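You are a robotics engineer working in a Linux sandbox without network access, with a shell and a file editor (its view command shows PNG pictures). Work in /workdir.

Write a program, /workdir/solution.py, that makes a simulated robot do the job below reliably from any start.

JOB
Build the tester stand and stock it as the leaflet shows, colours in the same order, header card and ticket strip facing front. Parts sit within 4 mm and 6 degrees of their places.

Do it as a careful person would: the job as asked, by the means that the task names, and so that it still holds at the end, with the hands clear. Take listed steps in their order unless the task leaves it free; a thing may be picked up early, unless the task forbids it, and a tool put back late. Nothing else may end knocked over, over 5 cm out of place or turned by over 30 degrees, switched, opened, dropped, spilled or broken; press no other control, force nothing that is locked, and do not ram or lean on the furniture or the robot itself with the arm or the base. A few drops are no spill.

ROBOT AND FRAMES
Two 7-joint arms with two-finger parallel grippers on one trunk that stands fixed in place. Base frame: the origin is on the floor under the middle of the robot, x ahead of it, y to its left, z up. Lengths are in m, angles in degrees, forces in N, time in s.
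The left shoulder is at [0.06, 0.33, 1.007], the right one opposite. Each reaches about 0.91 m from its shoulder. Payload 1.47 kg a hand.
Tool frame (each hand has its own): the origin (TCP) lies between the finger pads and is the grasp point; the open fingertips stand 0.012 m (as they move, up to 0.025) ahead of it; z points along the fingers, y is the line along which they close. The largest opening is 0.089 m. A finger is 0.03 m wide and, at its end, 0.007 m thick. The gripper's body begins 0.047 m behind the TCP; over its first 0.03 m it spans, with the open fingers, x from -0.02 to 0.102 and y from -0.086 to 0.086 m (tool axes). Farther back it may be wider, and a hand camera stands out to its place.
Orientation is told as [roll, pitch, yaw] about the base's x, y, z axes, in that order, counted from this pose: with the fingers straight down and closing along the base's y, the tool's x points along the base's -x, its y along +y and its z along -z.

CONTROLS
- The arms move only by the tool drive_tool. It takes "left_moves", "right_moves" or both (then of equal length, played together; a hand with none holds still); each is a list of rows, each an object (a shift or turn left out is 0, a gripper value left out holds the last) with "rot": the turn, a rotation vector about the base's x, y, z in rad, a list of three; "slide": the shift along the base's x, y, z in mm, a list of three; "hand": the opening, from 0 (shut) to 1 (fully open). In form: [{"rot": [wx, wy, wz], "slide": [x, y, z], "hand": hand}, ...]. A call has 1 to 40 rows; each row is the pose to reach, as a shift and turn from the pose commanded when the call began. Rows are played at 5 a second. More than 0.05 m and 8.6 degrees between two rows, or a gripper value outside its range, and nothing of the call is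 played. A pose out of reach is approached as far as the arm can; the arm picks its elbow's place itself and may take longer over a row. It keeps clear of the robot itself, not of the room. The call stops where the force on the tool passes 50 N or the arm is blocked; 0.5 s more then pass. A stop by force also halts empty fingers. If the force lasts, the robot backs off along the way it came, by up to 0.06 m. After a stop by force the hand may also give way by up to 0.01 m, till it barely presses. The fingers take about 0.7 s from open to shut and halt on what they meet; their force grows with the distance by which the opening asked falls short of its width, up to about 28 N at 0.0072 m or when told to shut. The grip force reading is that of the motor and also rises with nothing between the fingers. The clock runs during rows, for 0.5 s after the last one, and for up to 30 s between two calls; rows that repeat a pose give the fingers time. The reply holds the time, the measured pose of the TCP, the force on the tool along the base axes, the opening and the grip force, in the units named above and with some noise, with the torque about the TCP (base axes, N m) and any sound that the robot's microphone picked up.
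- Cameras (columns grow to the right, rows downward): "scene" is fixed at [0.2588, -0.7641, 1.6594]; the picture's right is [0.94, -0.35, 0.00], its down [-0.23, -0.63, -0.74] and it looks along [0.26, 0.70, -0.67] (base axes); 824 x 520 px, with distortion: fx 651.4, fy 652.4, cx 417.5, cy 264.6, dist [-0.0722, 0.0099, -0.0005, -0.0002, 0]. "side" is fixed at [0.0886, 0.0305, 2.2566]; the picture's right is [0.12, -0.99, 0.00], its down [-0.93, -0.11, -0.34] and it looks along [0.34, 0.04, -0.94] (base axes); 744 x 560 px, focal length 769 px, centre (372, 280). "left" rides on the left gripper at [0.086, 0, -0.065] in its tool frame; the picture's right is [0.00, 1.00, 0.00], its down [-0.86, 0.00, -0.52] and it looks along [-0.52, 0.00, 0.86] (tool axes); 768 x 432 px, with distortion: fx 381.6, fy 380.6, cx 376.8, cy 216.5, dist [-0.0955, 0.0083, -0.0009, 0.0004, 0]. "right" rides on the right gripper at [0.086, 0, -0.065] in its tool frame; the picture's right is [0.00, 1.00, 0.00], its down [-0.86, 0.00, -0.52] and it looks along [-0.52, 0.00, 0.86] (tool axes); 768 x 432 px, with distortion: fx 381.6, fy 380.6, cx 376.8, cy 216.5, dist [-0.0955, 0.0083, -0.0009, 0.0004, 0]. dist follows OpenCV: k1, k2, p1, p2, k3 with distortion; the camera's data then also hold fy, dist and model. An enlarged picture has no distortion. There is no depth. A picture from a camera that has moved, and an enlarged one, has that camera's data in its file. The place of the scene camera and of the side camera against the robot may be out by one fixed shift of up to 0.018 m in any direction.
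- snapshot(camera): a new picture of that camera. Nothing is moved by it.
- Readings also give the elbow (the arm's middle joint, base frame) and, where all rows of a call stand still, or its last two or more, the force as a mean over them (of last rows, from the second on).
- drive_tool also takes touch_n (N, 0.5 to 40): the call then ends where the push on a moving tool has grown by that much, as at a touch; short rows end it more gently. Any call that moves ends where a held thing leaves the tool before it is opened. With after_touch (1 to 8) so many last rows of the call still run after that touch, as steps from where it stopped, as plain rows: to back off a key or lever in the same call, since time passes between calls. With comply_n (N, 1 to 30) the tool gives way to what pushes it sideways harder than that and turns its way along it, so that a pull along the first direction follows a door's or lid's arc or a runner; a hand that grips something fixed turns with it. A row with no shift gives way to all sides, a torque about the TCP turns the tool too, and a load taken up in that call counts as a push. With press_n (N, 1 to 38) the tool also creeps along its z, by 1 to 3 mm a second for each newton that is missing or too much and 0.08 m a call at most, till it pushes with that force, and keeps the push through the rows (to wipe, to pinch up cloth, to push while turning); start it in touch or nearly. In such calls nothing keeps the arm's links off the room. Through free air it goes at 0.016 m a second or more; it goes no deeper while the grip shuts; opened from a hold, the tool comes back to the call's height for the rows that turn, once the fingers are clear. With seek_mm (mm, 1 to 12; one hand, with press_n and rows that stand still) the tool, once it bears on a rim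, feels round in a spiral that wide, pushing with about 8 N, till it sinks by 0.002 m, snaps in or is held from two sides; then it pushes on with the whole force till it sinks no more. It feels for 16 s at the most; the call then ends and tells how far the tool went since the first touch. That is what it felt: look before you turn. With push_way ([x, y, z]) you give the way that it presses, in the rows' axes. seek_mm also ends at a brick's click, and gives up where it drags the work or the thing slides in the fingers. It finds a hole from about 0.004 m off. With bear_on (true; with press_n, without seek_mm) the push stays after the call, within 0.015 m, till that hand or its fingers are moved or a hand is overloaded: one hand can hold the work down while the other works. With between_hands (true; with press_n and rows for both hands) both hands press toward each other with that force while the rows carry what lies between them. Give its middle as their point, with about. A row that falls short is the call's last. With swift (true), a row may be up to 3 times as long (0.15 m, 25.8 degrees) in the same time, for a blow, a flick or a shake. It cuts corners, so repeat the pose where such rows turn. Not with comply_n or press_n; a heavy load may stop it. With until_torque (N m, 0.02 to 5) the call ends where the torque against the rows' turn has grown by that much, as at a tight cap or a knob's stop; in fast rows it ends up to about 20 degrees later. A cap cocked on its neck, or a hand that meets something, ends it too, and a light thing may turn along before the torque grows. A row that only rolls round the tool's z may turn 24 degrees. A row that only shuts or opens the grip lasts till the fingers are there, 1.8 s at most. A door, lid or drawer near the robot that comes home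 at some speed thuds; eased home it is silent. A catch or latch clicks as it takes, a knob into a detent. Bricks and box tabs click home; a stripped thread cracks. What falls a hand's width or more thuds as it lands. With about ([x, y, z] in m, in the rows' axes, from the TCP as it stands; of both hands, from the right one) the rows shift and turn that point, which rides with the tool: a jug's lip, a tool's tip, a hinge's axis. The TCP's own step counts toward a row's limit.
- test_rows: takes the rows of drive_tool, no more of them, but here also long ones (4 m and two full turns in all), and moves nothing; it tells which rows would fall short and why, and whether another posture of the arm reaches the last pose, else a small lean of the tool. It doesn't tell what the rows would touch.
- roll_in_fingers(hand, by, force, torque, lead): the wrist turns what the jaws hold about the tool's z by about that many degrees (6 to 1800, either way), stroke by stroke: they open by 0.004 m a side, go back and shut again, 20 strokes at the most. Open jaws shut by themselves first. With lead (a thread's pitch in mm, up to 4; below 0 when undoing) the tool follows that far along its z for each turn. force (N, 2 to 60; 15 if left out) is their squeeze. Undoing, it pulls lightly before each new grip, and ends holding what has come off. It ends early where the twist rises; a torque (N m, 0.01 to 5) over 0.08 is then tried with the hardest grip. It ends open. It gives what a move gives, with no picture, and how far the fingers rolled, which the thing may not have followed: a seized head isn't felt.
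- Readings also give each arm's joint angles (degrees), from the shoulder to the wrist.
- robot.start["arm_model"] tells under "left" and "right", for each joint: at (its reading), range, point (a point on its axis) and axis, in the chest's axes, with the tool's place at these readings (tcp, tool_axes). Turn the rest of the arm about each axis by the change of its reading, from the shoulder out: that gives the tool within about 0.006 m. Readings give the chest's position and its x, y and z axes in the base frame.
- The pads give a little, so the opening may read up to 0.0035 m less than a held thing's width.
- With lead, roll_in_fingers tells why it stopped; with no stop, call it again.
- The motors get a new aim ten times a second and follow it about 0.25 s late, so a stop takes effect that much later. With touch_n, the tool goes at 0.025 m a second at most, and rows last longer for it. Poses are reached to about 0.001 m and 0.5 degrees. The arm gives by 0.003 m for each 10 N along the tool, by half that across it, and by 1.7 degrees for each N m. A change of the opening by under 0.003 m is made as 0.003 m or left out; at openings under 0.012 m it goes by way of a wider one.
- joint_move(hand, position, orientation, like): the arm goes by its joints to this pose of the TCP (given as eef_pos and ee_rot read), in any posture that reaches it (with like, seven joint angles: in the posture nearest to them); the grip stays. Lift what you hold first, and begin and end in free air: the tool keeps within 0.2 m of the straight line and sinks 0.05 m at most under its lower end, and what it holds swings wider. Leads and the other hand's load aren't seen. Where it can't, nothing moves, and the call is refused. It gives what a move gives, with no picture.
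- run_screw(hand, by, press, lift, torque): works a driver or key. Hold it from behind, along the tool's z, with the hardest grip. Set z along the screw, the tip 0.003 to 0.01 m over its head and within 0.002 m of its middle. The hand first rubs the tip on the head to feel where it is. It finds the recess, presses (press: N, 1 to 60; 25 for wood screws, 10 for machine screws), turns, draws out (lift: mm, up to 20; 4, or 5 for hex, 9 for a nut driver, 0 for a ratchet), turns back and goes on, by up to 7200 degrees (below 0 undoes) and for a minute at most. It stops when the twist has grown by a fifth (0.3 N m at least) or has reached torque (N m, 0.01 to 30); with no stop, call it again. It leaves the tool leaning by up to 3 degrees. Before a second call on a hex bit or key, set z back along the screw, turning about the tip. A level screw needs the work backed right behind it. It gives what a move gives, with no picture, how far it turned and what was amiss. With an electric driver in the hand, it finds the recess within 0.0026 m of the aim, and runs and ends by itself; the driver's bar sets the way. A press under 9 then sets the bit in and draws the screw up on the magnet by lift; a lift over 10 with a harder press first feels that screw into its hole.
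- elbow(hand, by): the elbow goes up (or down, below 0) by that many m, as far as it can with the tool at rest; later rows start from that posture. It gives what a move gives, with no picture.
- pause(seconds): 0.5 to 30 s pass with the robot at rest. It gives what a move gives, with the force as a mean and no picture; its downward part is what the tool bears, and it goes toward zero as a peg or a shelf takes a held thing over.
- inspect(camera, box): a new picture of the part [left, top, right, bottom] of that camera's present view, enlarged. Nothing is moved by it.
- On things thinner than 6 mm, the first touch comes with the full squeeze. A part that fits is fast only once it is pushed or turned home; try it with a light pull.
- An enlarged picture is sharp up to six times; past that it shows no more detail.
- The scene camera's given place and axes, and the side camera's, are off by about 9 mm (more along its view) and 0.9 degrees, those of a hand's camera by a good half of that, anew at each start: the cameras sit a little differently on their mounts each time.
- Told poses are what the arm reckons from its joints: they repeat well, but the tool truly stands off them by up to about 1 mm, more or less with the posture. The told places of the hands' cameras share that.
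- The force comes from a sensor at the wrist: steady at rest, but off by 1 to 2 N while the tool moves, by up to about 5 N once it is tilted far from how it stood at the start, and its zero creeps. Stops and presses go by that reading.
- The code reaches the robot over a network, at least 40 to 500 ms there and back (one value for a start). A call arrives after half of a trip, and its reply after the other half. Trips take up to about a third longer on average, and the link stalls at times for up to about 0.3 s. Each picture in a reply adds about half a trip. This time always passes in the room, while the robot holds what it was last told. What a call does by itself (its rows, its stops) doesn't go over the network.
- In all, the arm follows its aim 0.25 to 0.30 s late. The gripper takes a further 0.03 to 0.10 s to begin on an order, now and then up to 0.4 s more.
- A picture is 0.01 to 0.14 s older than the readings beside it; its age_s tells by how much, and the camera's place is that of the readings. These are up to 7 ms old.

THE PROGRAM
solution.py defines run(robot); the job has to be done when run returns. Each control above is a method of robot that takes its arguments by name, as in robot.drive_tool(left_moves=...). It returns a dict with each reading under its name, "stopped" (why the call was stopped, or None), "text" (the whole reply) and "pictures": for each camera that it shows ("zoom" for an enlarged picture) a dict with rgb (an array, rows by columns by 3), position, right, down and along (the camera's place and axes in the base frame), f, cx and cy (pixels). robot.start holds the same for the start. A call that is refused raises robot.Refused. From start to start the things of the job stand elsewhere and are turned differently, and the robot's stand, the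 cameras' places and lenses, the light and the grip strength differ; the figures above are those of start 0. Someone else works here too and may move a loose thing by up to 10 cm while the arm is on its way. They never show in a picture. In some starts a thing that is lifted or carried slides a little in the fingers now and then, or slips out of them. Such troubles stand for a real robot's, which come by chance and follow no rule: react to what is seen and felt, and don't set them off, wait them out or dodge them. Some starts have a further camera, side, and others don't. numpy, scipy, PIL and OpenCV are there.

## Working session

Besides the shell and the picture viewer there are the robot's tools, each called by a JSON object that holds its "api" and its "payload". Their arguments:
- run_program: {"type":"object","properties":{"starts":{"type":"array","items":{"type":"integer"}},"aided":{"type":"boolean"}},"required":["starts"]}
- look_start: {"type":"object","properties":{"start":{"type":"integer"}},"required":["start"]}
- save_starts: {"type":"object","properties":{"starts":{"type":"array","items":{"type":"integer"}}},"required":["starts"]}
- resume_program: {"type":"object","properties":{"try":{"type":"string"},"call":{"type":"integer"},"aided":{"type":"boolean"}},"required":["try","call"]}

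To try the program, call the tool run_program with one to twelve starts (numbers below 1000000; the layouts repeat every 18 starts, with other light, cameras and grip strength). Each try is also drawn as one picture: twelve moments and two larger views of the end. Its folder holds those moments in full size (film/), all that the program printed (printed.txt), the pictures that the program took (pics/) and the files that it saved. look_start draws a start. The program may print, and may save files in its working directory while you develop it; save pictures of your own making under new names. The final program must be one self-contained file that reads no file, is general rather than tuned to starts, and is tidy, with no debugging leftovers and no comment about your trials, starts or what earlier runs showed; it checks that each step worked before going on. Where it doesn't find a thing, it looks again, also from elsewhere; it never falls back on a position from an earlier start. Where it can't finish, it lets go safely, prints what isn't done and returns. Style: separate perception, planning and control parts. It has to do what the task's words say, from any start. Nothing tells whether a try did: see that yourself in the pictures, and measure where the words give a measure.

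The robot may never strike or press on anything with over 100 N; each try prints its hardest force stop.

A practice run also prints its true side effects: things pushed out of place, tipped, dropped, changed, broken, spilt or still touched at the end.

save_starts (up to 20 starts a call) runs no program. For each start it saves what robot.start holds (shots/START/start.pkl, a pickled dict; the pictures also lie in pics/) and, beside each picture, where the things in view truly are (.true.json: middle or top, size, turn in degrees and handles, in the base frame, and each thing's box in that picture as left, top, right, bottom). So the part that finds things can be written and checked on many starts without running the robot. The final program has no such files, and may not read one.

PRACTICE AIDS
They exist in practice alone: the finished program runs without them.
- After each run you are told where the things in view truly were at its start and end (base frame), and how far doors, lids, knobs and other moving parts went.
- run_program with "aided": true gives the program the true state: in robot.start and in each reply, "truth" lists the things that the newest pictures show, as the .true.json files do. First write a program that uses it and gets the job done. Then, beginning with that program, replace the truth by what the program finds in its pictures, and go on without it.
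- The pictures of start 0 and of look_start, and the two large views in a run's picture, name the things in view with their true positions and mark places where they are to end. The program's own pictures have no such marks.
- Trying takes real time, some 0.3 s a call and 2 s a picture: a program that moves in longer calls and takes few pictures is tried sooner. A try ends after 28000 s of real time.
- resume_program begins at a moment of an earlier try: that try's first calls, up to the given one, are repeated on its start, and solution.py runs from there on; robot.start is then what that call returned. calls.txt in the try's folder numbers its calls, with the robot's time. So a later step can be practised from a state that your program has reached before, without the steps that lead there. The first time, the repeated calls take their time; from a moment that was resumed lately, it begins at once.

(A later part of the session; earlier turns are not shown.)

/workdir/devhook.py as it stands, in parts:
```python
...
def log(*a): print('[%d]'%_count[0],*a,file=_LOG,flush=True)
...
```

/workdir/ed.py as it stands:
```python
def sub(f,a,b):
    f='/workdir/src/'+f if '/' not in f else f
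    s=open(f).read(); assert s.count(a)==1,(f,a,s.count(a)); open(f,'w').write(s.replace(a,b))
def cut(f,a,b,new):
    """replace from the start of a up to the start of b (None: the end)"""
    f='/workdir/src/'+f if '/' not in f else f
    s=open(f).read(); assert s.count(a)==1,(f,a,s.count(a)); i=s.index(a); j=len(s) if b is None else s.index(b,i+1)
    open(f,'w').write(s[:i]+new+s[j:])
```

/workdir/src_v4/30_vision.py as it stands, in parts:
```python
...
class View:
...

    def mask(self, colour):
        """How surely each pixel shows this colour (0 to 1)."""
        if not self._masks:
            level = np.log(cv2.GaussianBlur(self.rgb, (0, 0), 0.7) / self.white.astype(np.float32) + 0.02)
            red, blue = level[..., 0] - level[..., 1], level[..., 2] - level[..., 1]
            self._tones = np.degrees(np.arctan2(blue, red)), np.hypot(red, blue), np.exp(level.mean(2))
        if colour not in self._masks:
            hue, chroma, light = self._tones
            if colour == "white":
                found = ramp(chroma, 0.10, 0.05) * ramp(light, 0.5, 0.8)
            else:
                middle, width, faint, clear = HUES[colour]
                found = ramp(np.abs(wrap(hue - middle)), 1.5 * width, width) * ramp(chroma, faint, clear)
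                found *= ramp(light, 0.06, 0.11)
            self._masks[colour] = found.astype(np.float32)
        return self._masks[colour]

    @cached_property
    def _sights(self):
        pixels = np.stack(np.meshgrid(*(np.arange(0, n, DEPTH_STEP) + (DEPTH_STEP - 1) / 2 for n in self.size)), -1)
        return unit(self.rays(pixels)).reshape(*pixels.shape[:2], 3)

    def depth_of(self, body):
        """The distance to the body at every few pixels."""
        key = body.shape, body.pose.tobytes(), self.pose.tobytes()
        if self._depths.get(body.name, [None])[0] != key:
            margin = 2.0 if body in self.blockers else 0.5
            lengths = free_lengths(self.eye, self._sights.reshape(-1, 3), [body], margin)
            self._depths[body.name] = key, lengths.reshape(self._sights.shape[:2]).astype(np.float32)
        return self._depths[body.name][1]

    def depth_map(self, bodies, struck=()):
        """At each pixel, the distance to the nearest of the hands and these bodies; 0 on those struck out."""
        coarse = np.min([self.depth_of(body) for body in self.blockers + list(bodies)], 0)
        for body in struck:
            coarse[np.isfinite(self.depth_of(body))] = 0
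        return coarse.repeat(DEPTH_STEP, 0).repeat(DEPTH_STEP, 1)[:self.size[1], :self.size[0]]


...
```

{"api": "run_program", "payload": {"starts": [92,93,103,89,87,90,94,97], "aided": true}}

```text
start 92: the program ran to its end; ended at 835 s after 482 calls; force stops 0; side effects: none; picture: runs/029_start92/film.png
truly, at the start (base frame, m): stand plinth middle [0.623, -0.02, 0.749], turned 9.0 degrees; stand side middle [0.773, 0.312, 0.8], turned -89.0 degrees; stand side middle [0.776, 0.18, 0.8], turned -89.0 degrees; riser block middle [0.582, 0.242, 0.76], turned -89.0 degrees; small-hole shelf middle [0.648, 0.243, 0.763], turned -89.0 degrees; large-hole shelf middle [0.72, 0.245, 0.763], turned -89.0 degrees; header card middle [0.812, 0.247, 0.784], turned -89.0 degrees; ticket strip middle [0.626, -0.325, 0.76], turned -90.0 degrees; red tester bottle middle [0.746, -0.373, 0.789], turned -90.0 degrees; red lip balm middle [0.684, -0.277, 0.78], turned -90.0 degrees; yellow tester bottle middle [0.746, -0.229, 0.789], turned -90.0 degrees; yellow lip balm middle [0.65, -0.485, 0.774], turned -78.0 degrees; green tester bottle middle [0.703, -0.477, 0.783], turned -111.0 degrees; green lip balm middle [0.609, -0.424, 0.778], turned -3.0 degrees; blue tester bottle middle [0.746, -0.277, 0.789], turned -90.0 degrees; blue lip balm middle [0.651, -0.392, 0.778], turned -5.0 degrees
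truly, at the end (base frame, m): stand plinth middle [0.431, -0.04, 0.749], turned -90.0 degrees; stand side middle [0.436, 0.062, 0.802], turned 0.0 degrees; stand side middle [0.438, -0.142, 0.802], turned 0.0 degrees; riser block middle [0.453, -0.04, 0.768], turned -90.0 degrees; small-hole shelf middle [0.406, -0.041, 0.787], turned -90.0 degrees; large-hole shelf middle [0.453, -0.039, 0.821], turned -89.0 degrees; header card middle [0.486, -0.04, 0.866], turned -90.0 degrees; ticket strip middle [0.371, -0.04, 0.764], turned -90.0 degrees; red tester bottle middle [0.452, 0.032, 0.828], turned -40.0 degrees; red lip balm middle [0.404, 0.031, 0.792], turned -56.0 degrees; yellow tester bottle middle [0.452, -0.003, 0.828], turned -63.0 degrees; yellow lip balm middle [0.405, -0.005, 0.792], turned -23.0 degrees; green tester bottle middle [0.453, -0.039, 0.828], turned -55.0 degrees; green lip balm middle [0.405, -0.041, 0.792], turned 56.0 degrees; blue tester bottle middle [0.454, -0.075, 0.828], turned -67.0 degrees; blue lip balm middle [0.405, -0.077, 0.792], turned 49.0 degrees
The stand is built and stocked.

start 93: the program ran to its end; ended at 1100 s after 533 calls; force stops 0; side effects: none; picture: runs/029_start93/film.png
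truly, at the start (base frame, m): stand plinth middle [0.569, 0.09, 0.749], turned 175.0 degrees; stand side middle [0.744, 0.414, 0.8], turned -89.0 degrees; stand side middle [0.746, 0.282, 0.8], turned -89.0 degrees; riser block middle [0.439, 0.319, 0.756], turned 74.0 degrees; small-hole shelf middle [0.619, 0.346, 0.763], turned -89.0 degrees; large-hole shelf middle [0.691, 0.347, 0.763], turned -89.0 degrees; header card middle [0.782, 0.348, 0.784], turned -89.0 degrees; ticket strip middle [0.576, -0.225, 0.76], turned -90.0 degrees; red tester bottle middle [0.696, -0.273, 0.789], turned -90.0 degrees; red lip balm middle [0.634, -0.177, 0.78], turned -90.0 degrees; yellow tester bottle middle [0.696, -0.129, 0.789], turned -90.0 degrees; yellow lip balm middle [0.572, -0.319, 0.778], turned 35.0 degrees; green tester bottle middle [0.696, -0.321, 0.789], turned -90.0 degrees; green lip balm middle [0.593, -0.381, 0.774], turned -50.0 degrees; blue tester bottle middle [0.644, -0.373, 0.783], turned 99.0 degrees; blue lip balm middle [0.595, -0.119, 0.778], turned -155.0 degrees
truly, at the end (base frame, m): stand plinth middle [0.401, 0.041, 0.749], turned -90.0 degrees; stand side middle [0.408, 0.143, 0.802], turned 0.0 degrees; stand side middle [0.406, -0.061, 0.802], turned -1.0 degrees; riser block middle [0.423, 0.04, 0.768], turned 90.0 degrees; small-hole shelf middle [0.375, 0.041, 0.787], turned -90.0 degrees; large-hole shelf middle [0.423, 0.041, 0.821], turned -90.0 degrees; header card middle [0.456, 0.04, 0.866], turned -90.0 degrees; ticket strip middle [0.341, 0.042, 0.764], turned -90.0 degrees; red tester bottle middle [0.424, 0.114, 0.828], turned -39.0 degrees; red lip balm middle [0.375, 0.113, 0.792], turned -44.0 degrees; yellow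 tester bottle middle [0.424, 0.077, 0.828], turned -59.0 degrees; yellow lip balm middle [0.375, 0.077, 0.792], turned 78.0 degrees; green tester bottle middle [0.423, 0.041, 0.828], turned -55.0 degrees; green lip balm middle [0.375, 0.041, 0.792], turned 9.0 degrees; blue tester bottle middle [0.423, 0.005, 0.828], turned 148.0 degrees; blue lip balm middle [0.374, 0.005, 0.792], turned -125.0 degrees
Trouble: the purple bottle slipped out of the fingers.
Trouble: the ticket strip slipped out of the fingers.
The stand is built and stocked.

start 103: the program ran to its end; ended at 803 s after 479 calls; force stops 0; side effects: none; picture: runs/029_start103/film.png
truly, at the start (base frame, m): stand plinth middle [0.608, 0.168, 0.749], turned -93.0 degrees; stand side middle [0.732, 0.518, 0.8], turned -90.0 degrees; stand side middle [0.732, 0.386, 0.8], turned -90.0 degrees; riser block middle [0.425, 0.46, 0.756], turned -104.0 degrees; small-hole shelf middle [0.606, 0.452, 0.763], turned -90.0 degrees; large-hole shelf middle [0.678, 0.452, 0.763], turned -90.0 degrees; header card middle [0.769, 0.452, 0.784], turned -90.0 degrees; ticket strip middle [0.576, -0.125, 0.76], turned -90.0 degrees; red tester bottle middle [0.696, -0.173, 0.789], turned -90.0 degrees; red lip balm middle [0.634, -0.077, 0.78], turned -90.0 degrees; yellow tester bottle middle [0.696, -0.029, 0.789], turned -90.0 degrees; yellow lip balm middle [0.708, -0.287, 0.774], turned 167.0 degrees; green tester bottle middle [0.696, -0.221, 0.789], turned -90.0 degrees; green lip balm middle [0.634, -0.029, 0.78], turned -90.0 degrees; blue tester bottle middle [0.696, -0.077, 0.789], turned -90.0 degrees; blue lip balm middle [0.625, -0.284, 0.774], turned -132.0 degrees
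truly, at the end (base frame, m): stand plinth middle [0.4, 0.089, 0.749], turned -90.0 degrees; stand side middle [0.406, -0.013, 0.802], turned 0.0 degrees; stand side middle [0.407, 0.191, 0.802], turned 0.0 degrees; riser block middle [0.423, 0.089, 0.768], turned -90.0 degrees; small-hole shelf middle [0.376, 0.089, 0.787], turned -90.0 degrees; large-hole shelf middle [0.423, 0.089, 0.821], turned -90.0 degrees; header card middle [0.456, 0.089, 0.866], turned -90.0 degrees; ticket strip middle [0.34, 0.089, 0.764], turned -90.0 degrees; red tester bottle middle [0.423, 0.161, 0.828], turned -49.0 degrees; red lip balm middle [0.375, 0.161, 0.792], turned -60.0 degrees; yellow tester bottle middle [0.423, 0.124, 0.828], turned -64.0 degrees; yellow lip balm middle [0.375, 0.126, 0.792], turned -146.0 degrees; green tester bottle middle [0.423, 0.088, 0.828], turned -60.0 degrees; green lip balm middle [0.375, 0.09, 0.792], turned -34.0 degrees; blue tester bottle middle [0.422, 0.053, 0.828], turned -67.0 degrees; blue lip balm middle [0.375, 0.054, 0.792], turned -91.0 degrees
The stand is built and stocked.

start 89: the program ran to its end; ended at 877 s after 487 calls; force stops 0; side effects: none; picture: runs/029_start89/film.png
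truly, at the start (base frame, m): stand plinth middle [0.618, -0.024, 0.749], turned -156.0 degrees; stand side middle [0.782, 0.318, 0.8], turned -90.0 degrees; stand side middle [0.782, 0.186, 0.8], turned -90.0 degrees; riser block middle [0.59, 0.252, 0.76], turned -90.0 degrees; small-hole shelf middle [0.656, 0.252, 0.763], turned -90.0 degrees; large-hole shelf middle [0.728, 0.252, 0.763], turned -90.0 degrees; header card middle [0.819, 0.252, 0.784], turned -90.0 degrees; ticket strip middle [0.626, -0.325, 0.76], turned -90.0 degrees; red tester bottle middle [0.746, -0.373, 0.789], turned -90.0 degrees; red lip balm middle [0.684, -0.277, 0.78], turned -90.0 degrees; yellow tester bottle middle [0.746, -0.229, 0.789], turned -90.0 degrees; yellow lip balm middle [0.672, -0.465, 0.774], turned 53.0 degrees; green tester bottle middle [0.735, -0.485, 0.783], turned -94.0 degrees; green lip balm middle [0.684, -0.229, 0.78], turned -90.0 degrees; blue tester bottle middle [0.746, -0.277, 0.789], turned -90.0 degrees; blue lip balm middle [0.637, -0.237, 0.778], turned -65.0 degrees
truly, at the end (base frame, m): stand plinth middle [0.43, -0.033, 0.749], turned -91.0 degrees; stand side middle [0.435, -0.135, 0.802], turned -1.0 degrees; stand side middle [0.438, 0.069, 0.802], turned -1.0 degrees; riser block middle [0.452, -0.034, 0.768], turned -91.0 degrees; small-hole shelf middle [0.405, -0.033, 0.787], turned -91.0 degrees; large-hole shelf middle [0.452, -0.033, 0.821], turned -91.0 degrees; header card middle [0.486, -0.034, 0.866], turned -91.0 degrees; ticket strip middle [0.37, -0.031, 0.764], turned -91.0 degrees; red tester bottle middle [0.453, 0.039, 0.828], turned -38.0 degrees; red lip balm middle [0.406, 0.039, 0.792], turned -57.0 degrees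; yellow tester bottle middle [0.452, 0.002, 0.828], turned -57.0 degrees; yellow lip balm middle [0.405, 0.003, 0.792], turned 121.0 degrees; green tester bottle middle [0.452, -0.033, 0.828], turned -42.0 degrees; green lip balm middle [0.405, -0.033, 0.792], turned -41.0 degrees; blue tester bottle middle [0.452, -0.07, 0.828], turned -56.0 degrees; blue lip balm middle [0.404, -0.069, 0.792], turned -33.0 degrees
The stand is built and stocked.

start 87: the program ran to its end; ended at 891 s after 490 calls; force stops 0; side effects: none; picture: runs/029_start87/film.png
truly, at the start (base frame, m): stand plinth middle [0.618, 0.034, 0.749], turned 177.0 degrees; stand side middle [0.732, 0.418, 0.8], turned -90.0 degrees; stand side middle [0.732, 0.286, 0.8], turned -90.0 degrees; riser block middle [0.54, 0.352, 0.76], turned -90.0 degrees; small-hole shelf middle [0.606, 0.352, 0.763], turned -90.0 degrees; large-hole shelf middle [0.678, 0.352, 0.763], turned -90.0 degrees; header card middle [0.769, 0.352, 0.784], turned -90.0 degrees; ticket strip middle [0.576, -0.225, 0.76], turned -90.0 degrees; red tester bottle middle [0.715, -0.388, 0.783], turned -167.0 degrees; red lip balm middle [0.559, -0.315, 0.778], turned 168.0 degrees; yellow tester bottle middle [0.696, -0.129, 0.789], turned -90.0 degrees; yellow lip balm middle [0.673, -0.392, 0.774], turned -53.0 degrees; green tester bottle middle [0.696, -0.321, 0.789], turned -90.0 degrees; green lip balm middle [0.602, -0.127, 0.778], turned -102.0 degrees; blue tester bottle middle [0.696, -0.177, 0.789], turned -90.0 degrees; blue lip balm middle [0.634, -0.225, 0.78], turned -90.0 degrees
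truly, at the end (base frame, m): stand plinth middle [0.401, 0.051, 0.749], turned -91.0 degrees; stand side middle [0.406, -0.051, 0.802], turned -1.0 degrees; stand side middle [0.408, 0.153, 0.802], turned -1.0 degrees; riser block middle [0.423, 0.051, 0.768], turned -91.0 degrees; small-hole shelf middle [0.376, 0.052, 0.787], turned -91.0 degrees; large-hole shelf middle [0.424, 0.051, 0.821], turned -91.0 degrees; header card middle [0.457, 0.051, 0.866], turned -91.0 degrees; ticket strip middle [0.341, 0.052, 0.764], turned -91.0 degrees; red tester bottle middle [0.424, 0.123, 0.828], turned -107.0 degrees; red lip balm middle [0.376, 0.124, 0.792], turned -134.0 degrees; yellow tester bottle middle [0.424, 0.088, 0.828], turned -65.0 degrees; yellow lip balm middle [0.377, 0.088, 0.792], turned -2.0 degrees; green tester bottle middle [0.423, 0.052, 0.828], turned -41.0 degrees; green lip balm middle [0.375, 0.052, 0.792], turned -72.0 degrees; blue tester bottle middle [0.423, 0.015, 0.828], turned -65.0 degrees; blue lip balm middle [0.375, 0.016, 0.792], turned -46.0 degrees
The stand is built and stocked.

start 90: the program ran to its end; ended at 845 s after 488 calls; force stops 0; side effects: none; picture: runs/029_start90/film.png
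truly, at the start (base frame, m): stand plinth middle [0.645, 0.16, 0.749], turned 31.0 degrees; stand side middle [0.744, 0.507, 0.8], turned -91.0 degrees; stand side middle [0.742, 0.375, 0.8], turned -91.0 degrees; riser block middle [0.551, 0.443, 0.76], turned -91.0 degrees; small-hole shelf middle [0.617, 0.442, 0.763], turned -91.0 degrees; large-hole shelf middle [0.689, 0.442, 0.763], turned -91.0 degrees; header card middle [0.781, 0.441, 0.784], turned -91.0 degrees; ticket strip middle [0.576, -0.125, 0.76], turned -90.0 degrees; red tester bottle middle [0.579, -0.289, 0.783], turned -32.0 degrees; red lip balm middle [0.634, -0.077, 0.78], turned -90.0 degrees; yellow tester bottle middle [0.696, -0.029, 0.789], turned -90.0 degrees; yellow lip balm middle [0.604, -0.242, 0.778], turned 13.0 degrees; green tester bottle middle [0.696, -0.221, 0.789], turned -90.0 degrees; green lip balm middle [0.634, -0.029, 0.78], turned -90.0 degrees; blue tester bottle middle [0.696, -0.077, 0.789], turned -90.0 degrees; blue lip balm middle [0.682, -0.283, 0.774], turned 51.0 degrees
truly, at the end (base frame, m): stand plinth middle [0.4, 0.09, 0.749], turned -89.0 degrees; stand side middle [0.406, 0.192, 0.802], turned 1.0 degrees; stand side middle [0.408, -0.012, 0.802], turned 0.0 degrees; riser block middle [0.423, 0.091, 0.768], turned -89.0 degrees; small-hole shelf middle [0.376, 0.09, 0.787], turned -89.0 degrees; large-hole shelf middle [0.423, 0.09, 0.821], turned -89.0 degrees; header card middle [0.456, 0.091, 0.866], turned -89.0 degrees; ticket strip middle [0.341, 0.09, 0.764], turned -89.0 degrees; red tester bottle middle [0.422, 0.162, 0.828], turned 16.0 degrees; red lip balm middle [0.374, 0.162, 0.792], turned -56.0 degrees; yellow tester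 bottle middle [0.422, 0.125, 0.828], turned -62.0 degrees; yellow lip balm middle [0.375, 0.126, 0.792], turned 57.0 degrees; green tester bottle middle [0.423, 0.09, 0.828], turned -43.0 degrees; green lip balm middle [0.375, 0.09, 0.792], turned -48.0 degrees; blue tester bottle middle [0.423, 0.055, 0.828], turned -59.0 degrees; blue lip balm middle [0.375, 0.054, 0.792], turned 102.0 degrees
The stand is built and stocked.

start 94: the program ran to its end; ended at 906 s after 472 calls; force stops 0; side effects: none; picture: runs/029_start94/film.png
truly, at the start (base frame, m): stand plinth middle [0.616, 0.059, 0.749], turned -2.0 degrees; stand side middle [0.732, 0.418, 0.8], turned -90.0 degrees; stand side middle [0.732, 0.286, 0.8], turned -90.0 degrees; riser block middle [0.415, 0.393, 0.756], turned 114.0 degrees; small-hole shelf middle [0.606, 0.352, 0.763], turned -90.0 degrees; large-hole shelf middle [0.678, 0.352, 0.763], turned -90.0 degrees; header card middle [0.769, 0.352, 0.784], turned -90.0 degrees; ticket strip middle [0.576, -0.225, 0.76], turned -90.0 degrees; red tester bottle middle [0.696, -0.273, 0.789], turned -90.0 degrees; red lip balm middle [0.582, -0.13, 0.778], turned -69.0 degrees; yellow tester bottle middle [0.696, -0.129, 0.789], turned -90.0 degrees; yellow lip balm middle [0.561, -0.341, 0.778], turned -46.0 degrees; green tester bottle middle [0.696, -0.321, 0.789], turned -90.0 degrees; green lip balm middle [0.634, -0.129, 0.78], turned -90.0 degrees; blue tester bottle middle [0.696, -0.177, 0.789], turned -90.0 degrees; blue lip balm middle [0.712, -0.385, 0.774], turned 52.0 degrees
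truly, at the end (base frame, m): stand plinth middle [0.401, 0.048, 0.749], turned -89.0 degrees; stand side middle [0.409, -0.054, 0.802], turned 1.0 degrees; stand side middle [0.405, 0.15, 0.802], turned 1.0 degrees; riser block middle [0.423, 0.048, 0.768], turned 91.0 degrees; small-hole shelf middle [0.375, 0.048, 0.787], turned -89.0 degrees; large-hole shelf middle [0.423, 0.049, 0.821], turned -89.0 degrees; header card middle [0.456, 0.05, 0.866], turned -89.0 degrees; ticket strip middle [0.341, 0.047, 0.764], turned -89.0 degrees; red tester bottle middle [0.421, 0.122, 0.828], turned -49.0 degrees; red lip balm middle [0.373, 0.119, 0.792], turned -40.0 degrees; yellow tester bottle middle [0.423, 0.085, 0.828], turned -52.0 degrees; yellow lip balm middle [0.374, 0.084, 0.792], turned 12.0 degrees; green tester bottle middle [0.424, 0.05, 0.828], turned -51.0 degrees; green lip balm middle [0.375, 0.048, 0.792], turned -54.0 degrees; blue tester bottle middle [0.424, 0.014, 0.828], turned -58.0 degrees; blue lip balm middle [0.375, 0.012, 0.792], turned 104.0 degrees
The stand is built and stocked.

start 97: the program ran to its end; ended at 906 s after 505 calls; force stops 0; side effects: none; picture: runs/029_start97/film.png
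truly, at the start (base frame, m): stand plinth middle [0.56, 0.068, 0.749], turned -137.0 degrees; stand side middle [0.736, 0.42, 0.8], turned -91.0 degrees; stand side middle [0.733, 0.288, 0.8], turned -91.0 degrees; riser block middle [0.542, 0.358, 0.76], turned -91.0 degrees; small-hole shelf middle [0.608, 0.356, 0.763], turned -91.0 degrees; large-hole shelf middle [0.68, 0.355, 0.763], turned -91.0 degrees; header card middle [0.772, 0.353, 0.784], turned -91.0 degrees; ticket strip middle [0.576, -0.225, 0.76], turned -90.0 degrees; red tester bottle middle [0.688, -0.391, 0.783], turned 53.0 degrees; red lip balm middle [0.566, -0.12, 0.778], turned -46.0 degrees; yellow tester bottle middle [0.696, -0.129, 0.789], turned -90.0 degrees; yellow lip balm middle [0.618, -0.389, 0.774], turned 123.0 degrees; green tester bottle middle [0.696, -0.321, 0.789], turned -90.0 degrees; green lip balm middle [0.698, -0.269, 0.78], turned 98.0 degrees; blue tester bottle middle [0.696, -0.177, 0.789], turned -90.0 degrees; blue lip balm middle [0.605, -0.246, 0.778], turned -140.0 degrees
truly, at the end (base frame, m): stand plinth middle [0.399, 0.06, 0.749], turned -90.0 degrees; stand side middle [0.405, -0.042, 0.802], turned 0.0 degrees; stand side middle [0.407, 0.161, 0.802], turned 0.0 degrees; riser block middle [0.422, 0.059, 0.768], turned -90.0 degrees; small-hole shelf middle [0.375, 0.059, 0.787], turned -90.0 degrees; large-hole shelf middle [0.422, 0.06, 0.821], turned -90.0 degrees; header card middle [0.455, 0.06, 0.866], turned -90.0 degrees; ticket strip middle [0.34, 0.06, 0.764], turned -90.0 degrees; red tester bottle middle [0.421, 0.132, 0.828], turned 109.0 degrees; red lip balm middle [0.375, 0.131, 0.792], turned -12.0 degrees; yellow tester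 bottle middle [0.422, 0.095, 0.828], turned -57.0 degrees; yellow lip balm middle [0.375, 0.096, 0.792], turned 179.0 degrees; green tester bottle middle [0.421, 0.06, 0.828], turned -40.0 degrees; green lip balm middle [0.374, 0.059, 0.792], turned 136.0 degrees; blue tester bottle middle [0.421, 0.024, 0.828], turned -63.0 degrees; blue lip balm middle [0.374, 0.024, 0.792], turned -102.0 degrees
Trouble: the right side slipped out of the fingers.
The stand is built and stocked.
```

```bash
cd /workdir; grep -h "END t" runs/029*/log.txt; python3 t40.py | grep ^029; grep -h "settled ticket" runs/029*/log.txt | cut -c1-140
```

```text
[479] END t 802.7 cpu 68 MB 444
[490] END t 890.5 cpu 68 MB 440
[487] END t 877.3 cpu 74 MB 437
[488] END t 844.9 cpu 66 MB 439
[482] END t 834.6 cpu 70 MB 443
[533] END t 1099.6 cpu 81 MB 454
[472] END t 905.8 cpu 65 MB 444
[505] END t 905.8 cpu 72 MB 457
029_start103 432 right touch [-10.4  -0.5  38.5] moved [ 5.9 -0.4  0.5] rot [  9.   0. -90.] F [-0.9, 0.9, 2.3] x 339 y 89 8 -> 0
029_start87 441 right touch [-9.  -0.2 39.4] moved [4.5 0.3 0.3] rot [  9.   0. -90.] F [-0.5, -0.8, 3.3] x 339 y 52 8 -> 0
029_start89 432 right touch [-8.7  0.3 39.4] moved [4.3 0.1 0.6] rot [  9.   0. -91.] F [-0.2, 0.6, 2.9] x 368 y -31 8 -> 0
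029_start90 440 right touch [-7.6 -0.6 39.7] moved [4.  0.8 0. ] rot [  9.   0. -89.] F [-1.1, -0.4, 2.3] x 339 y 90 6 -> 0
029_start92 432 right touch [-9.7 -2.2 38.5] moved [4.5 0.7 0.2] rot [  9.  -0. -90.] F [-0.5, -0.5, 2.6] x 369 y -41 8 -> 0
029_start93 485 right touch [-9.9 -1.  39.2] moved [4.6 0.1 0.4] rot [  9.   0. -91.] F [-0.9, 0.1, 2.9] x 339 y 42 8 -> 0
029_start94 425 right touch [-9.9 -1.5 39. ] moved [4.9 0.4 0.7] rot [  9.   0. -89.] F [-1.0, 0.2, 2.4] x 339 y 47 8 -> 0
029_start97 459 right touch [-8.7  0.4 40. ] moved [4.8 0.  0.2] rot [  9.   0. -91.] F [-0.6, 0.1, 3.4] x 338 y 60 8 -> 0
[427]   settled ticket strip True m1.05 off [-0.1 -0.9 0.1|5.6 0.7 -0.2] home False T[-0.5 -1.3 -1.7] t8
[435]   settled ticket strip True m0.91 off [0.2 0.0 -0.0|3.0 1.2 -0.2] home True T[-0.1 -1.5 -1.7] t0
[470]   settled ticket strip True m1.10 off [0.1 0.9 -0.0|2.8 -0.2 0.1] home True T[1.0 1.0 -1.7] t0
[437]   settled ticket strip True m1.13 off [0.2 -0.9 0.1|6.1 -0.2 -0.2] home False T[0.2 -0.6 -2.2] t8
[444]   settled ticket strip True m1.20 off [1.4 0.1 0.0|-0.1 -1.6 0.1] home True T[0.6 -0.8 -2.2] t0
[481]   settled ticket strip True m0.89 off [-0.8 -0.2 0.0|0.3 1.1 -0.7] home True T[-0.1 1.4 -2.2] t0
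[428]   settled ticket strip True m1.12 off [0.0 -1.0 0.1|5.2 -0.1 -0.0] home False T[1.0 0.2 -2.2] t8
[435]   settled ticket strip True m1.08 off [0.1 1.6 0.0|2.7 1.3 0.9] home True T[2.3 -0.2 -2.2] t0
[470]   settled ticket strip True m0.89 off [0.3 -1.2 -0.0|-7.2 -0.2 0.2] home False T[1.7 1.0 -2.4] t0
[435]   settled ticket strip True m1.02 off [0.5 -0.5 0.0|4.5 -1.6 0.2] home False T[1.3 -0.3 -1.8] t6
[443]   settled ticket strip True m1.02 off [0.1 0.6 -0.0|2.4 0.3 -0.2] home True T[0.8 -0.2 -1.8] t0
[479]   settled ticket strip True m0.92 off [-0.1 -0.4 0.0|0.1 1.0 -0.5] home True T[-0.8 -0.4 -1.8] t0
[428]   settled ticket strip True m1.19 off [0.4 0.7 0.0|8.6 -0.3 -0.0] home False T[0.3 -2.1 -2.1] t8
[435]   settled ticket strip True m1.13 off [-0.6 -1.0 -0.0|-2.6 0.6 -0.3] home True T[-0.7 -1.9 -2.0] t0
[472]   settled ticket strip True m1.11 off [-0.2 0.3 -0.0|0.0 -0.1 -0.1] home True T[-0.6 -1.6 -2.0] t0
[481]   settled ticket strip True m1.12 off [0.6 -1.1 0.1|5.4 -0.4 -0.2] home False T[-0.7 -1.5 -1.9] t8
[488]   settled ticket strip True m1.26 off [1.0 -0.7 -0.0|-1.9 -1.6 0.0] home True T[-0.6 -1.4 -1.9] t0
[524]   settled ticket strip True m0.96 off [-0.2 1.2 -0.0|3.5 0.4 -0.4] home True T[-1.2 -0.1 -1.9] t0
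[421]   settled ticket strip True m1.10 off [0.3 0.6 0.0|8.8 -0.1 -0.4] home False T[0.5 -1.6 -2.3] t8
[428]   settled ticket strip True m1.20 off [0.8 0.0 0.0|-0.3 -1.0 0.1] home True T[0.1 -1.7 -2.1] t0
[463]   settled ticket strip True m0.93 off [-0.6 -0.0 0.0|0.3 1.6 -0.7] home True T[-1.1 -0.6 -2.1] t0
[454]   settled ticket strip True m1.15 off [0.1 0.5 0.0|8.8 0.1 0.2] home False T[1.6 0.1 -2.1] t8
[462]   settled ticket strip True m1.06 off [-0.3 0.6 -0.0|0.2 1.2 1.5] home True T[2.0 0.3 -1.9] t0
[496]   settled ticket strip True m0.98 off [0.1 -0.1 -0.0|0.0 0.1 0.2] home True T[0.7 -1.0 -1.9] t0
```

View /workdir/runs/029_start93/film.png

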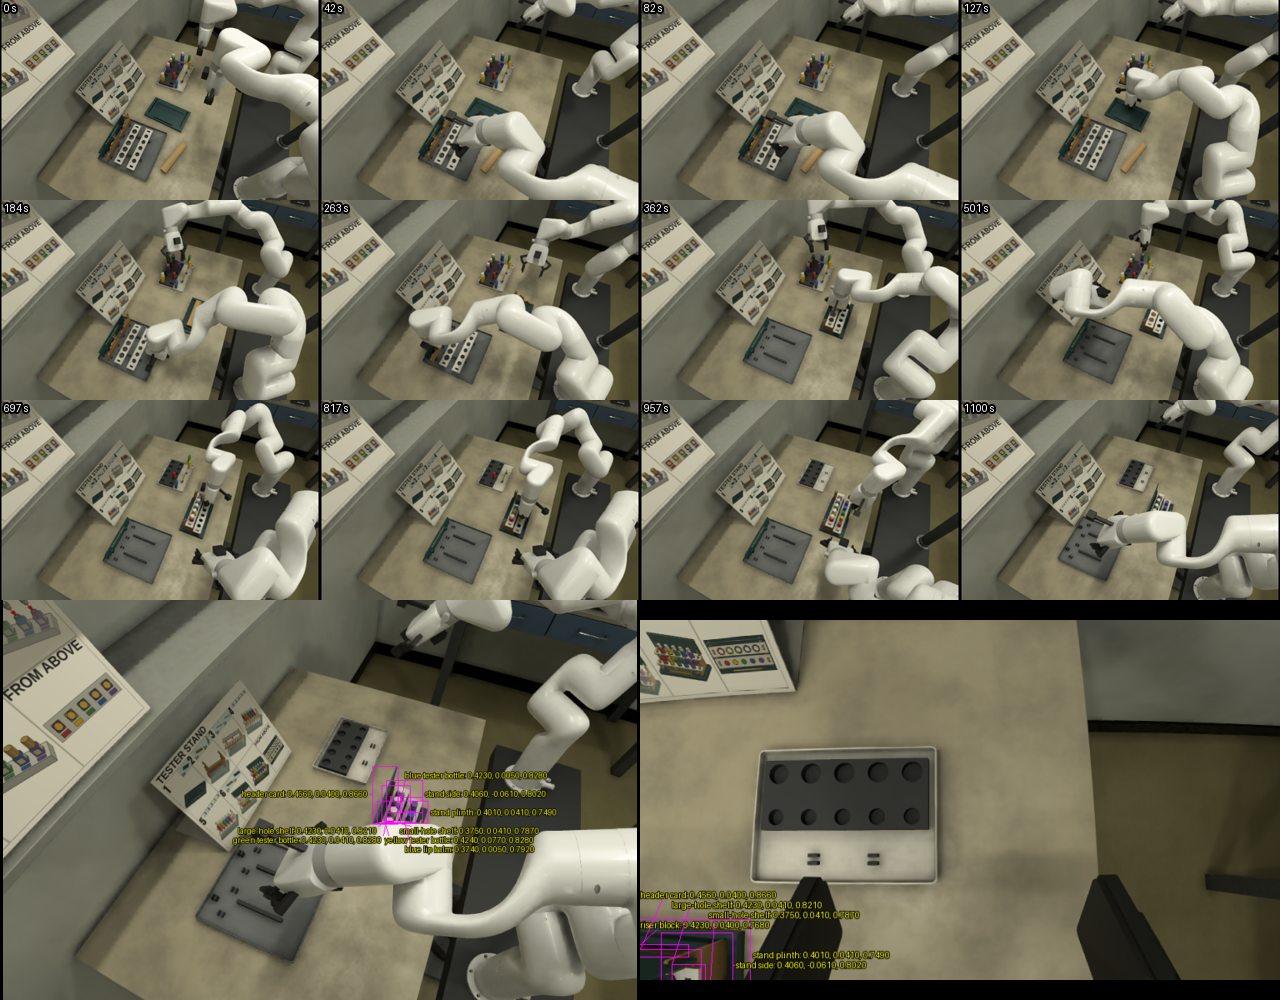

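```bash
cd /workdir && sed -n 110,250p src/30_vision.py; cat src/37_leaflet.py; cat t36.py | head -40
```

```text
    return colour == other or (colour in HUES and other in HUES and abs(wrap(HUES[colour][0] - HUES[other][0])) < 30)


def ramp(values, none, full):
    return np.clip((values - none) / (full - none), 0, 1)


def sample(image, pixels):
    """Bilinear values of an image at an array of pixels (rows x columns x 2)."""
    parts = [cv2.remap(image, part.astype(np.float32), None, cv2.INTER_LINEAR, borderMode=cv2.BORDER_REPLICATE)
             for part in np.array_split(pixels, len(pixels) // 30000 + 1)]
    return np.concatenate(parts)


def visible_edges(view, body, others):
    """The body's edge points that this view shows: (points, outward normals in the picture, cues)."""
    eye = carry(inverse(body.pose), view.eye)
    point, tangent, face, wall, cue, rim = body.shape.edges_seen_from(eye).transpose(1, 0, 2)
    sight = unit(eye - point)
    facing, walling = (sight * face).sum(1), (sight * wall).sum(1)
    is_rim = rim[:, 0] > 0
    keep = np.where(is_rim, facing > 0.1, facing * walling < 0)
    rotation = body.pose[:3, :3]
    world = carry(body.pose, point)
    pixels = view.project(world)
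    along = unit(view.project(world + 0.1 * tangent @ rotation.T) - pixels)
    normal = along[:, ::-1] * (1, -1)
    outward = np.where(is_rim[:, None], wall, face + wall)
    normal *= np.sign(((view.project(world + 0.1 * outward @ rotation.T) - pixels) * normal).sum(1))[:, None]
    wall_width = ((view.project(world - rim * face @ rotation.T) - pixels) * normal).sum(1)
    keep &= ~(is_rim & (walling > 0) & (wall_width > 0.6) & (wall_width < 2.5))
    keep &= view.within(pixels, 4) & (np.abs((sight * tangent).sum(1)) < 0.97)
    keep[keep] = unhidden(view.eye, world[keep], [body], -0.7)
    keep[keep] = unhidden(view.eye, world[keep], [other for other in others + view.blockers if other.name != body.name])
    return world[keep], normal[keep], cue[keep]


def find_edges(view, points, normals, cues, reach):
    """How many pixels along its normal each edge point is seen from where it is expected
    (NaN where no edge with the right cue lies within reach, given in mm)."""
    scale = view.scale_at(points)[:, None]
    stride = np.maximum(1, scale / 2.5)
    reach = np.maximum(2, reach * scale / stride)
    steps = np.arange(-np.ceil(reach.max()) - 4, np.ceil(reach.max()) + 4.1, 0.5)
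    normals = (normals * stride)[:, None]
    lines = view.project(points)[:, None] + steps[None, :, None] * normals
    across = normals[..., ::-1] * (1, -1)
    profiles = sum(sample(view.rgb, lines + side * across) for side in (-1, 0, 1)) / 3
    level = np.einsum("nsc,nc->ns", np.log(profiles + 8), cues)
    drop = -gaussian_filter1d(level, 2.2, axis=1, order=1) * 5.5
    peak = (drop >= np.roll(drop, 1, 1)) & (drop > np.roll(drop, -1, 1)) & (drop > 0.09) & (np.abs(steps) <= reach)
    merit = np.where(peak, np.sqrt(np.abs(drop)) / (1 + (steps / reach) ** 2), 0)
    best, rows = merit.argmax(1), np.arange(len(points))
    best = np.clip(best, 6, len(steps) - 7)

    # The cue picks the edge; its exact place is the steepest change of the plain colours.
    change = unit(profiles[rows, best + 3] - profiles[rows, best - 3])
    slope = gaussian_filter1d(np.einsum("nsc,nc->ns", profiles, change), 1.6, axis=1, order=1)
    near = best[:, None] + np.arange(-3, 4)
    top = near[rows, slope[rows[:, None], near].argmax(1)]
    before, here, after = (slope[rows, top + k] for k in (-1, 0, 1))
    fraction = np.clip(0.5 * (before - after) / np.minimum(before - 2 * here + after, -1e-6), -1, 1)
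    return np.where(merit.max(1) > 0, (steps[top] + 0.5 * fraction) * stride[:, 0], np.nan)


class Freedom:
    """Bodies or views that a fit may move together, and by about how much (mm and degrees,
    along and about the axes of the anchor; without one, of each thing's own pose)."""

    def __init__(self, things, slide=(0, 0, 0), rotate=(0, 0, 0), anchor=None):
        self.things, self.anchor = list(things), anchor
        self.spread = np.r_[np.broadcast_to(slide, 3), np.radians(np.broadcast_to(rotate, 3))]
        self.moved = np.zeros(6)

    def axes_of(self, thing):
        return thing.pose if self.anchor is None else self.anchor

    def columns(self, thing, points, gradient):
        axes = self.axes_of(thing)
        lever = np.cross(points - axes[:3, 3], gradient)
        return np.c_[gradient @ axes[:3, :3], lever @ axes[:3, :3]] * self.spread

    def move(self, step):
        self.moved += step
        step = step * self.spread
        for thing in self.things:
            axes = self.axes_of(thing)
            thing.pose = twisted(thing.pose, axes[:3, :3] @ step[:3], axes[:3, :3] @ step[3:], axes[:3, 3])


class Match:
    """Edge points of a body, and the lines in a view on which they were seen."""

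    def __init__(self, view, body, others, reach):
        self.view, self.body = view, body
        points, self.normals, cues = visible_edges(view, body, others)
        self.local, self.scale = carry(inverse(body.pose), points), view.scale_at(points)
        self.seen = self.place_of(points) + (find_edges(view, points, self.normals, cues, reach) if len(points) else 0)
        self.noise = np.hypot(0.5, 0.15 * self.scale)

    def place_of(self, points):
        return (self.view.project(points) * self.normals).sum(1)

    def errors(self):
        return np.nan_to_num(self.seen - self.place_of(carry(self.body.pose, self.local)), nan=1e3)

    def equations(self, freedoms, tolerance):
        """Weighted rows and errors for one step of a fit; errors beyond the tolerance (mm) count little."""
        points, errors = carry(self.body.pose, self.local), self.errors()
        gradient = np.stack([self.place_of(points + 0.01 * axis) for axis in (X, Y, Z)], 1)
        gradient = 100 * (gradient - self.place_of(points)[:, None])
        rows = np.zeros((len(points), len(freedoms), 6))
        for k, freedom in enumerate(freedoms):
            for thing, sign in ((self.body, 1), (self.view, -1)):
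                if thing in freedom.things:
                    rows[:, k] += freedom.columns(thing, points, sign * gradient)
        weight = 0.4 / self.noise / (1 + (errors / np.maximum(tolerance * self.scale, 1.2 * self.noise)) ** 2)
        return rows.reshape(len(points), 6 * len(freedoms)) * weight[:, None], errors * weight


def fit(views, bodies, freedoms, others=(), reaches=(5, 3, 1.5, 1)):
    """Move the free things till the bodies' edges lie on those in the pictures, searching within each
    of the reaches (mm) in turn. Returns for each body's name the share of its visible edge points that match."""
    everything = list(bodies) + [other for other in others if other.name not in {body.name for body in bodies}]
    for reach in reaches:
        matches = [Match(view, body, everything, reach) for view, body in itertools.product(views, bodies)]
        matches = [match for match in matches if len(match.local)]
        for tolerance in np.array([0.6, 0.3, 0.2]) * reach:
            matrix, pull = np.eye(6 * len(freedoms)), -np.concatenate([freedom.moved for freedom in freedoms])
            for match in matches:
                rows, errors = match.equations(freedoms, tolerance)
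                matrix, pull = matrix + rows.T @ rows, pull + rows.T @ errors
            for freedom, step in zip(freedoms, np.linalg.solve(matrix, pull).reshape(-1, 6)):
                freedom.move(step)
    hits = {body.name: [np.zeros(12)] for body in bodies}
    for match in matches:
        hits[match.body.name].append(np.abs(match.errors()) < 2 * match.noise)
    return {name: np.concatenate(found).mean() for name, found in hits.items()}


def colour_dots(view, known):
    """The small round patches of stock colours in a view: (colour, pixel, diameter)."""
    clear, dots = np.isinf(view.depth_map(known)), []
    for colour in COLOURS:
        _, _, stats, middles = cv2.connectedComponentsWithStats(np.uint8(view.mask(colour) * clear > 0.4))
        for (_, _, width, height, area), middle in zip(stats[1:], middles[1:]):
            if area > 10 and area > 0.6 * width * height and 0.5 < width / height < 2:
                dots.append((colour, middle, 2 * np.sqrt(area / np.pi)))
    return dots


def rows_of_dots(view, known):
    """The leaflet's plan shows the stock as five evenly spaced dots. Yields the colours of each
    such row from left to right, with their pixels."""
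    dots = colour_dots(view, known)
    for first, last in itertools.combinations(dots, 2):
        spacing = np.linalg.norm(last[1] - first[1]) / 4
        expected = np.linspace(first[1], last[1], 5)
        row = [min(dots, key=lambda dot: np.linalg.norm(dot[1] - place)) for place in expected]
        pixels = np.array([dot[1] for dot in row])
        if (len({dot[0] for dot in row}) == 5 and np.abs(pixels - expected).max() < 0.25 * spacing
                and all(0.33 < dot[2] / spacing < 0.75 for dot in row)):
            rays = unit(view.rays(pixels))
            step = 1 if np.cross(rays[0], rays[-1])[2] < 0 else -1
            yield [dot[0] for dot in row[::step]], pixels[::step]


from lib import *
def six(p): return '[%.1f %.1f %.1f|%.1f %.1f %.1f]'%(*p[:3,3],*np.degrees(Rotation.from_matrix(p[:3,:3]).as_rotvec()))
def survey_views(run,st):
    M=meta(run,st); n0=int([l for l in open(rundir(run,st)+'/log.txt') if 'calibrated' in l][0][1:].split(']')[0])
    recs=[r for r in M if 'k' in r and r['n']<=n0]; white=[r for r in M if r['n']>n0][0]['state']['white']
    V={'left':[],'right':[]}
    for r in recs:
        v=view_at(run,st,r['n'],M); v.white=white[v.side]; V[v.side].append(v)
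    return M,V,recs[-1]['state']['poses']['plinth']
def reset(V):
    for v in V['left']+V['right']: v.pose=v.told.copy()
if __name__=='__main__':
  run,st=int(sys.argv[1]),int(sys.argv[2])
  M,V,p0=survey_views(run,st); print('found',six(p0),[t['centre'] for t in M[1]['truth']+M[3]['truth'] if 'plinth' in t['name']][:1])
  def trial(pose,known,reaches=(20,14,9,5,3,1.5),keep=False):
    if not keep: reset(V)
    b=Body('plinth',plinth_shape(),pose)
    fr=[Freedom(v,6,1) for v in V.values()]+[Freedom([b],(10,10,0 if known else 10),(0,0,4))]
    sh=fit(V['left']+V['right'],[b],fr,reaches=reaches)['plinth']
    per=[round(fit([v],[b],[Freedom([v],0.001,0.001)],reaches=(1.5,))['plinth'],2) for v in V['left']+V['right']]
    print('z0 %.0f known %d'%(pose[2,3],known),'share %.2f'%sh,six(b.pose),[six(inverse(v[0].told)@v[0].pose) for v in V.values()],np.array(per)); return b.pose
  p=trial(p0,False); trial(shift(z=740-p[2,3])@p,True,keep=True)
  for z in (730,740,750): trial(shift(z=z-p0[2,3])@p0,False)
  trial(shift(z=740-p0[2,3])@p0,True)
```

```bash
cd /workdir && cat > e3.py <<'E'
from ed import *
sub('30_vision.py','''        if not self._masks:
            level = np.log(cv2.GaussianBlur(self.rgb, (0, 0), 0.7) / self.white.astype(np.float32) + 0.02)
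            red, blue = level[..., 0] - level[..., 1], level[..., 2] - level[..., 1]
            self._tones = np.degrees(np.arctan2(blue, red)), np.hypot(red, blue), np.exp(level.mean(2))
        if colour not in self._masks:
            hue, chroma, light = self._tones
''','''        if colour not in self._masks:
            hue, chroma, light = self._tones.astype(np.float32)
''')
sub('30_vision.py','''    def mask(self, colour):
''','''    @cached_property
    def _tones(self):
        level = np.log(cv2.GaussianBlur(self.rgb, (0, 0), 0.7) / self.white.astype(np.float32) + 0.02)
        red, blue = level[..., 0] - level[..., 1], level[..., 2] - level[..., 1]
        return np.array([np.degrees(np.arctan2(blue, red)), np.hypot(red, blue), np.exp(level.mean(2))], np.float16)

    def mask(self, colour):
''')
sub('30_vision.py','''            self._masks[colour] = found.astype(np.float32)
''','''            self._masks = {**dict(list(self._masks.items())[-2:]), colour: found.astype(np.float16)}
''')
sub('30_vision.py','''        """How surely each pixel shows this colour (0 to 1)."""''','''        """How surely each pixel shows this colour (0 to 1). The last three masks are kept."""''')
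sub('30_vision.py','''            coarse[np.isfinite(self.depth_of(body))] = 0
        return coarse.repeat''','''            coarse[np.isfinite(self.depth_of(body))] = 0
        return coarse.astype(np.float16).repeat''')
E
python3 e3.py; python3 t44.py; grep -n "white" src/*.py | grep -v '"white"'
```

```text
start peak 10 now 10 cpu 0.0
imports peak 80 now 80 cpu 0.4
views peak 139 now 137 cpu 0.6
plinth peak 181 now 163 cpu 1.5
calib peak 181 now 163 cpu 4.0
parts peak 181 now 163 cpu 4.1
header card [811.4 246.5 784.6] peak 212 now 203 cpu 6.8
low shelf [648.  243.  763.8] peak 232 now 207 cpu 8.9
high shelf [720.3 244.6 763.5] peak 234 now 209 cpu 11.1
riser [581.9 242.4 761. ] peak 234 now 213 cpu 12.3
right side [775.  179.7 800.7] peak 235 now 217 cpu 13.6
left side [772.4 311.7 800.6] peak 237 now 218 cpu 14.8
ticket strip [ 626.8 -326.   756.7] peak 237 now 224 cpu 15.7
purple bottle [ 753.2 -486.6  783.7] peak 237 now 237 cpu 16.3
blue bottle [ 746.7 -276.5  789.6] peak 240 now 228 cpu 17.0
green bottle [ 702.9 -476.9  783.6] peak 242 now 231 cpu 17.6
yellow bottle [ 745.8 -229.   789.7] peak 244 now 244 cpu 18.4
red bottle [ 745.8 -373.   789.6] peak 244 now 244 cpu 19.2
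purple balm [ 652.2 -441.   778.6] peak 246 now 235 cpu 19.7
blue balm [ 650.6 -391.4  780.5] peak 249 now 238 cpu 20.3
green balm [ 609.1 -424.2  778.5] peak 250 now 238 cpu 20.9
yellow balm [ 650.6 -484.4  774.5] peak 253 now 240 cpu 21.4
red balm [ 683.8 -277.4  780.7] peak 256 now 245 cpu 22.2
src/30_vision.py:17:    def __init__(self, picture, correction=np.eye(4), white=None):
src/30_vision.py:26:        self.white = white_of(self.rgb) if white is None else white
src/30_vision.py:65:        level = np.log(cv2.GaussianBlur(self.rgb, (0, 0), 0.7) / self.white.astype(np.float32) + 0.02)
src/30_vision.py:104:def white_of(rgb):
src/30_vision.py:105:    """The colour of white things in a picture that shows some."""
src/50_control.py:20:        self.mount, self.white = np.eye(4), None
src/50_control.py:139:        view = View(picture, self.mount, self.white)
src/58_looking.py:26:            arm.white = white_of(np.concatenate([view.rgb for view in views[arm]]))
src/58_looking.py:28:                view.white = arm.white
```

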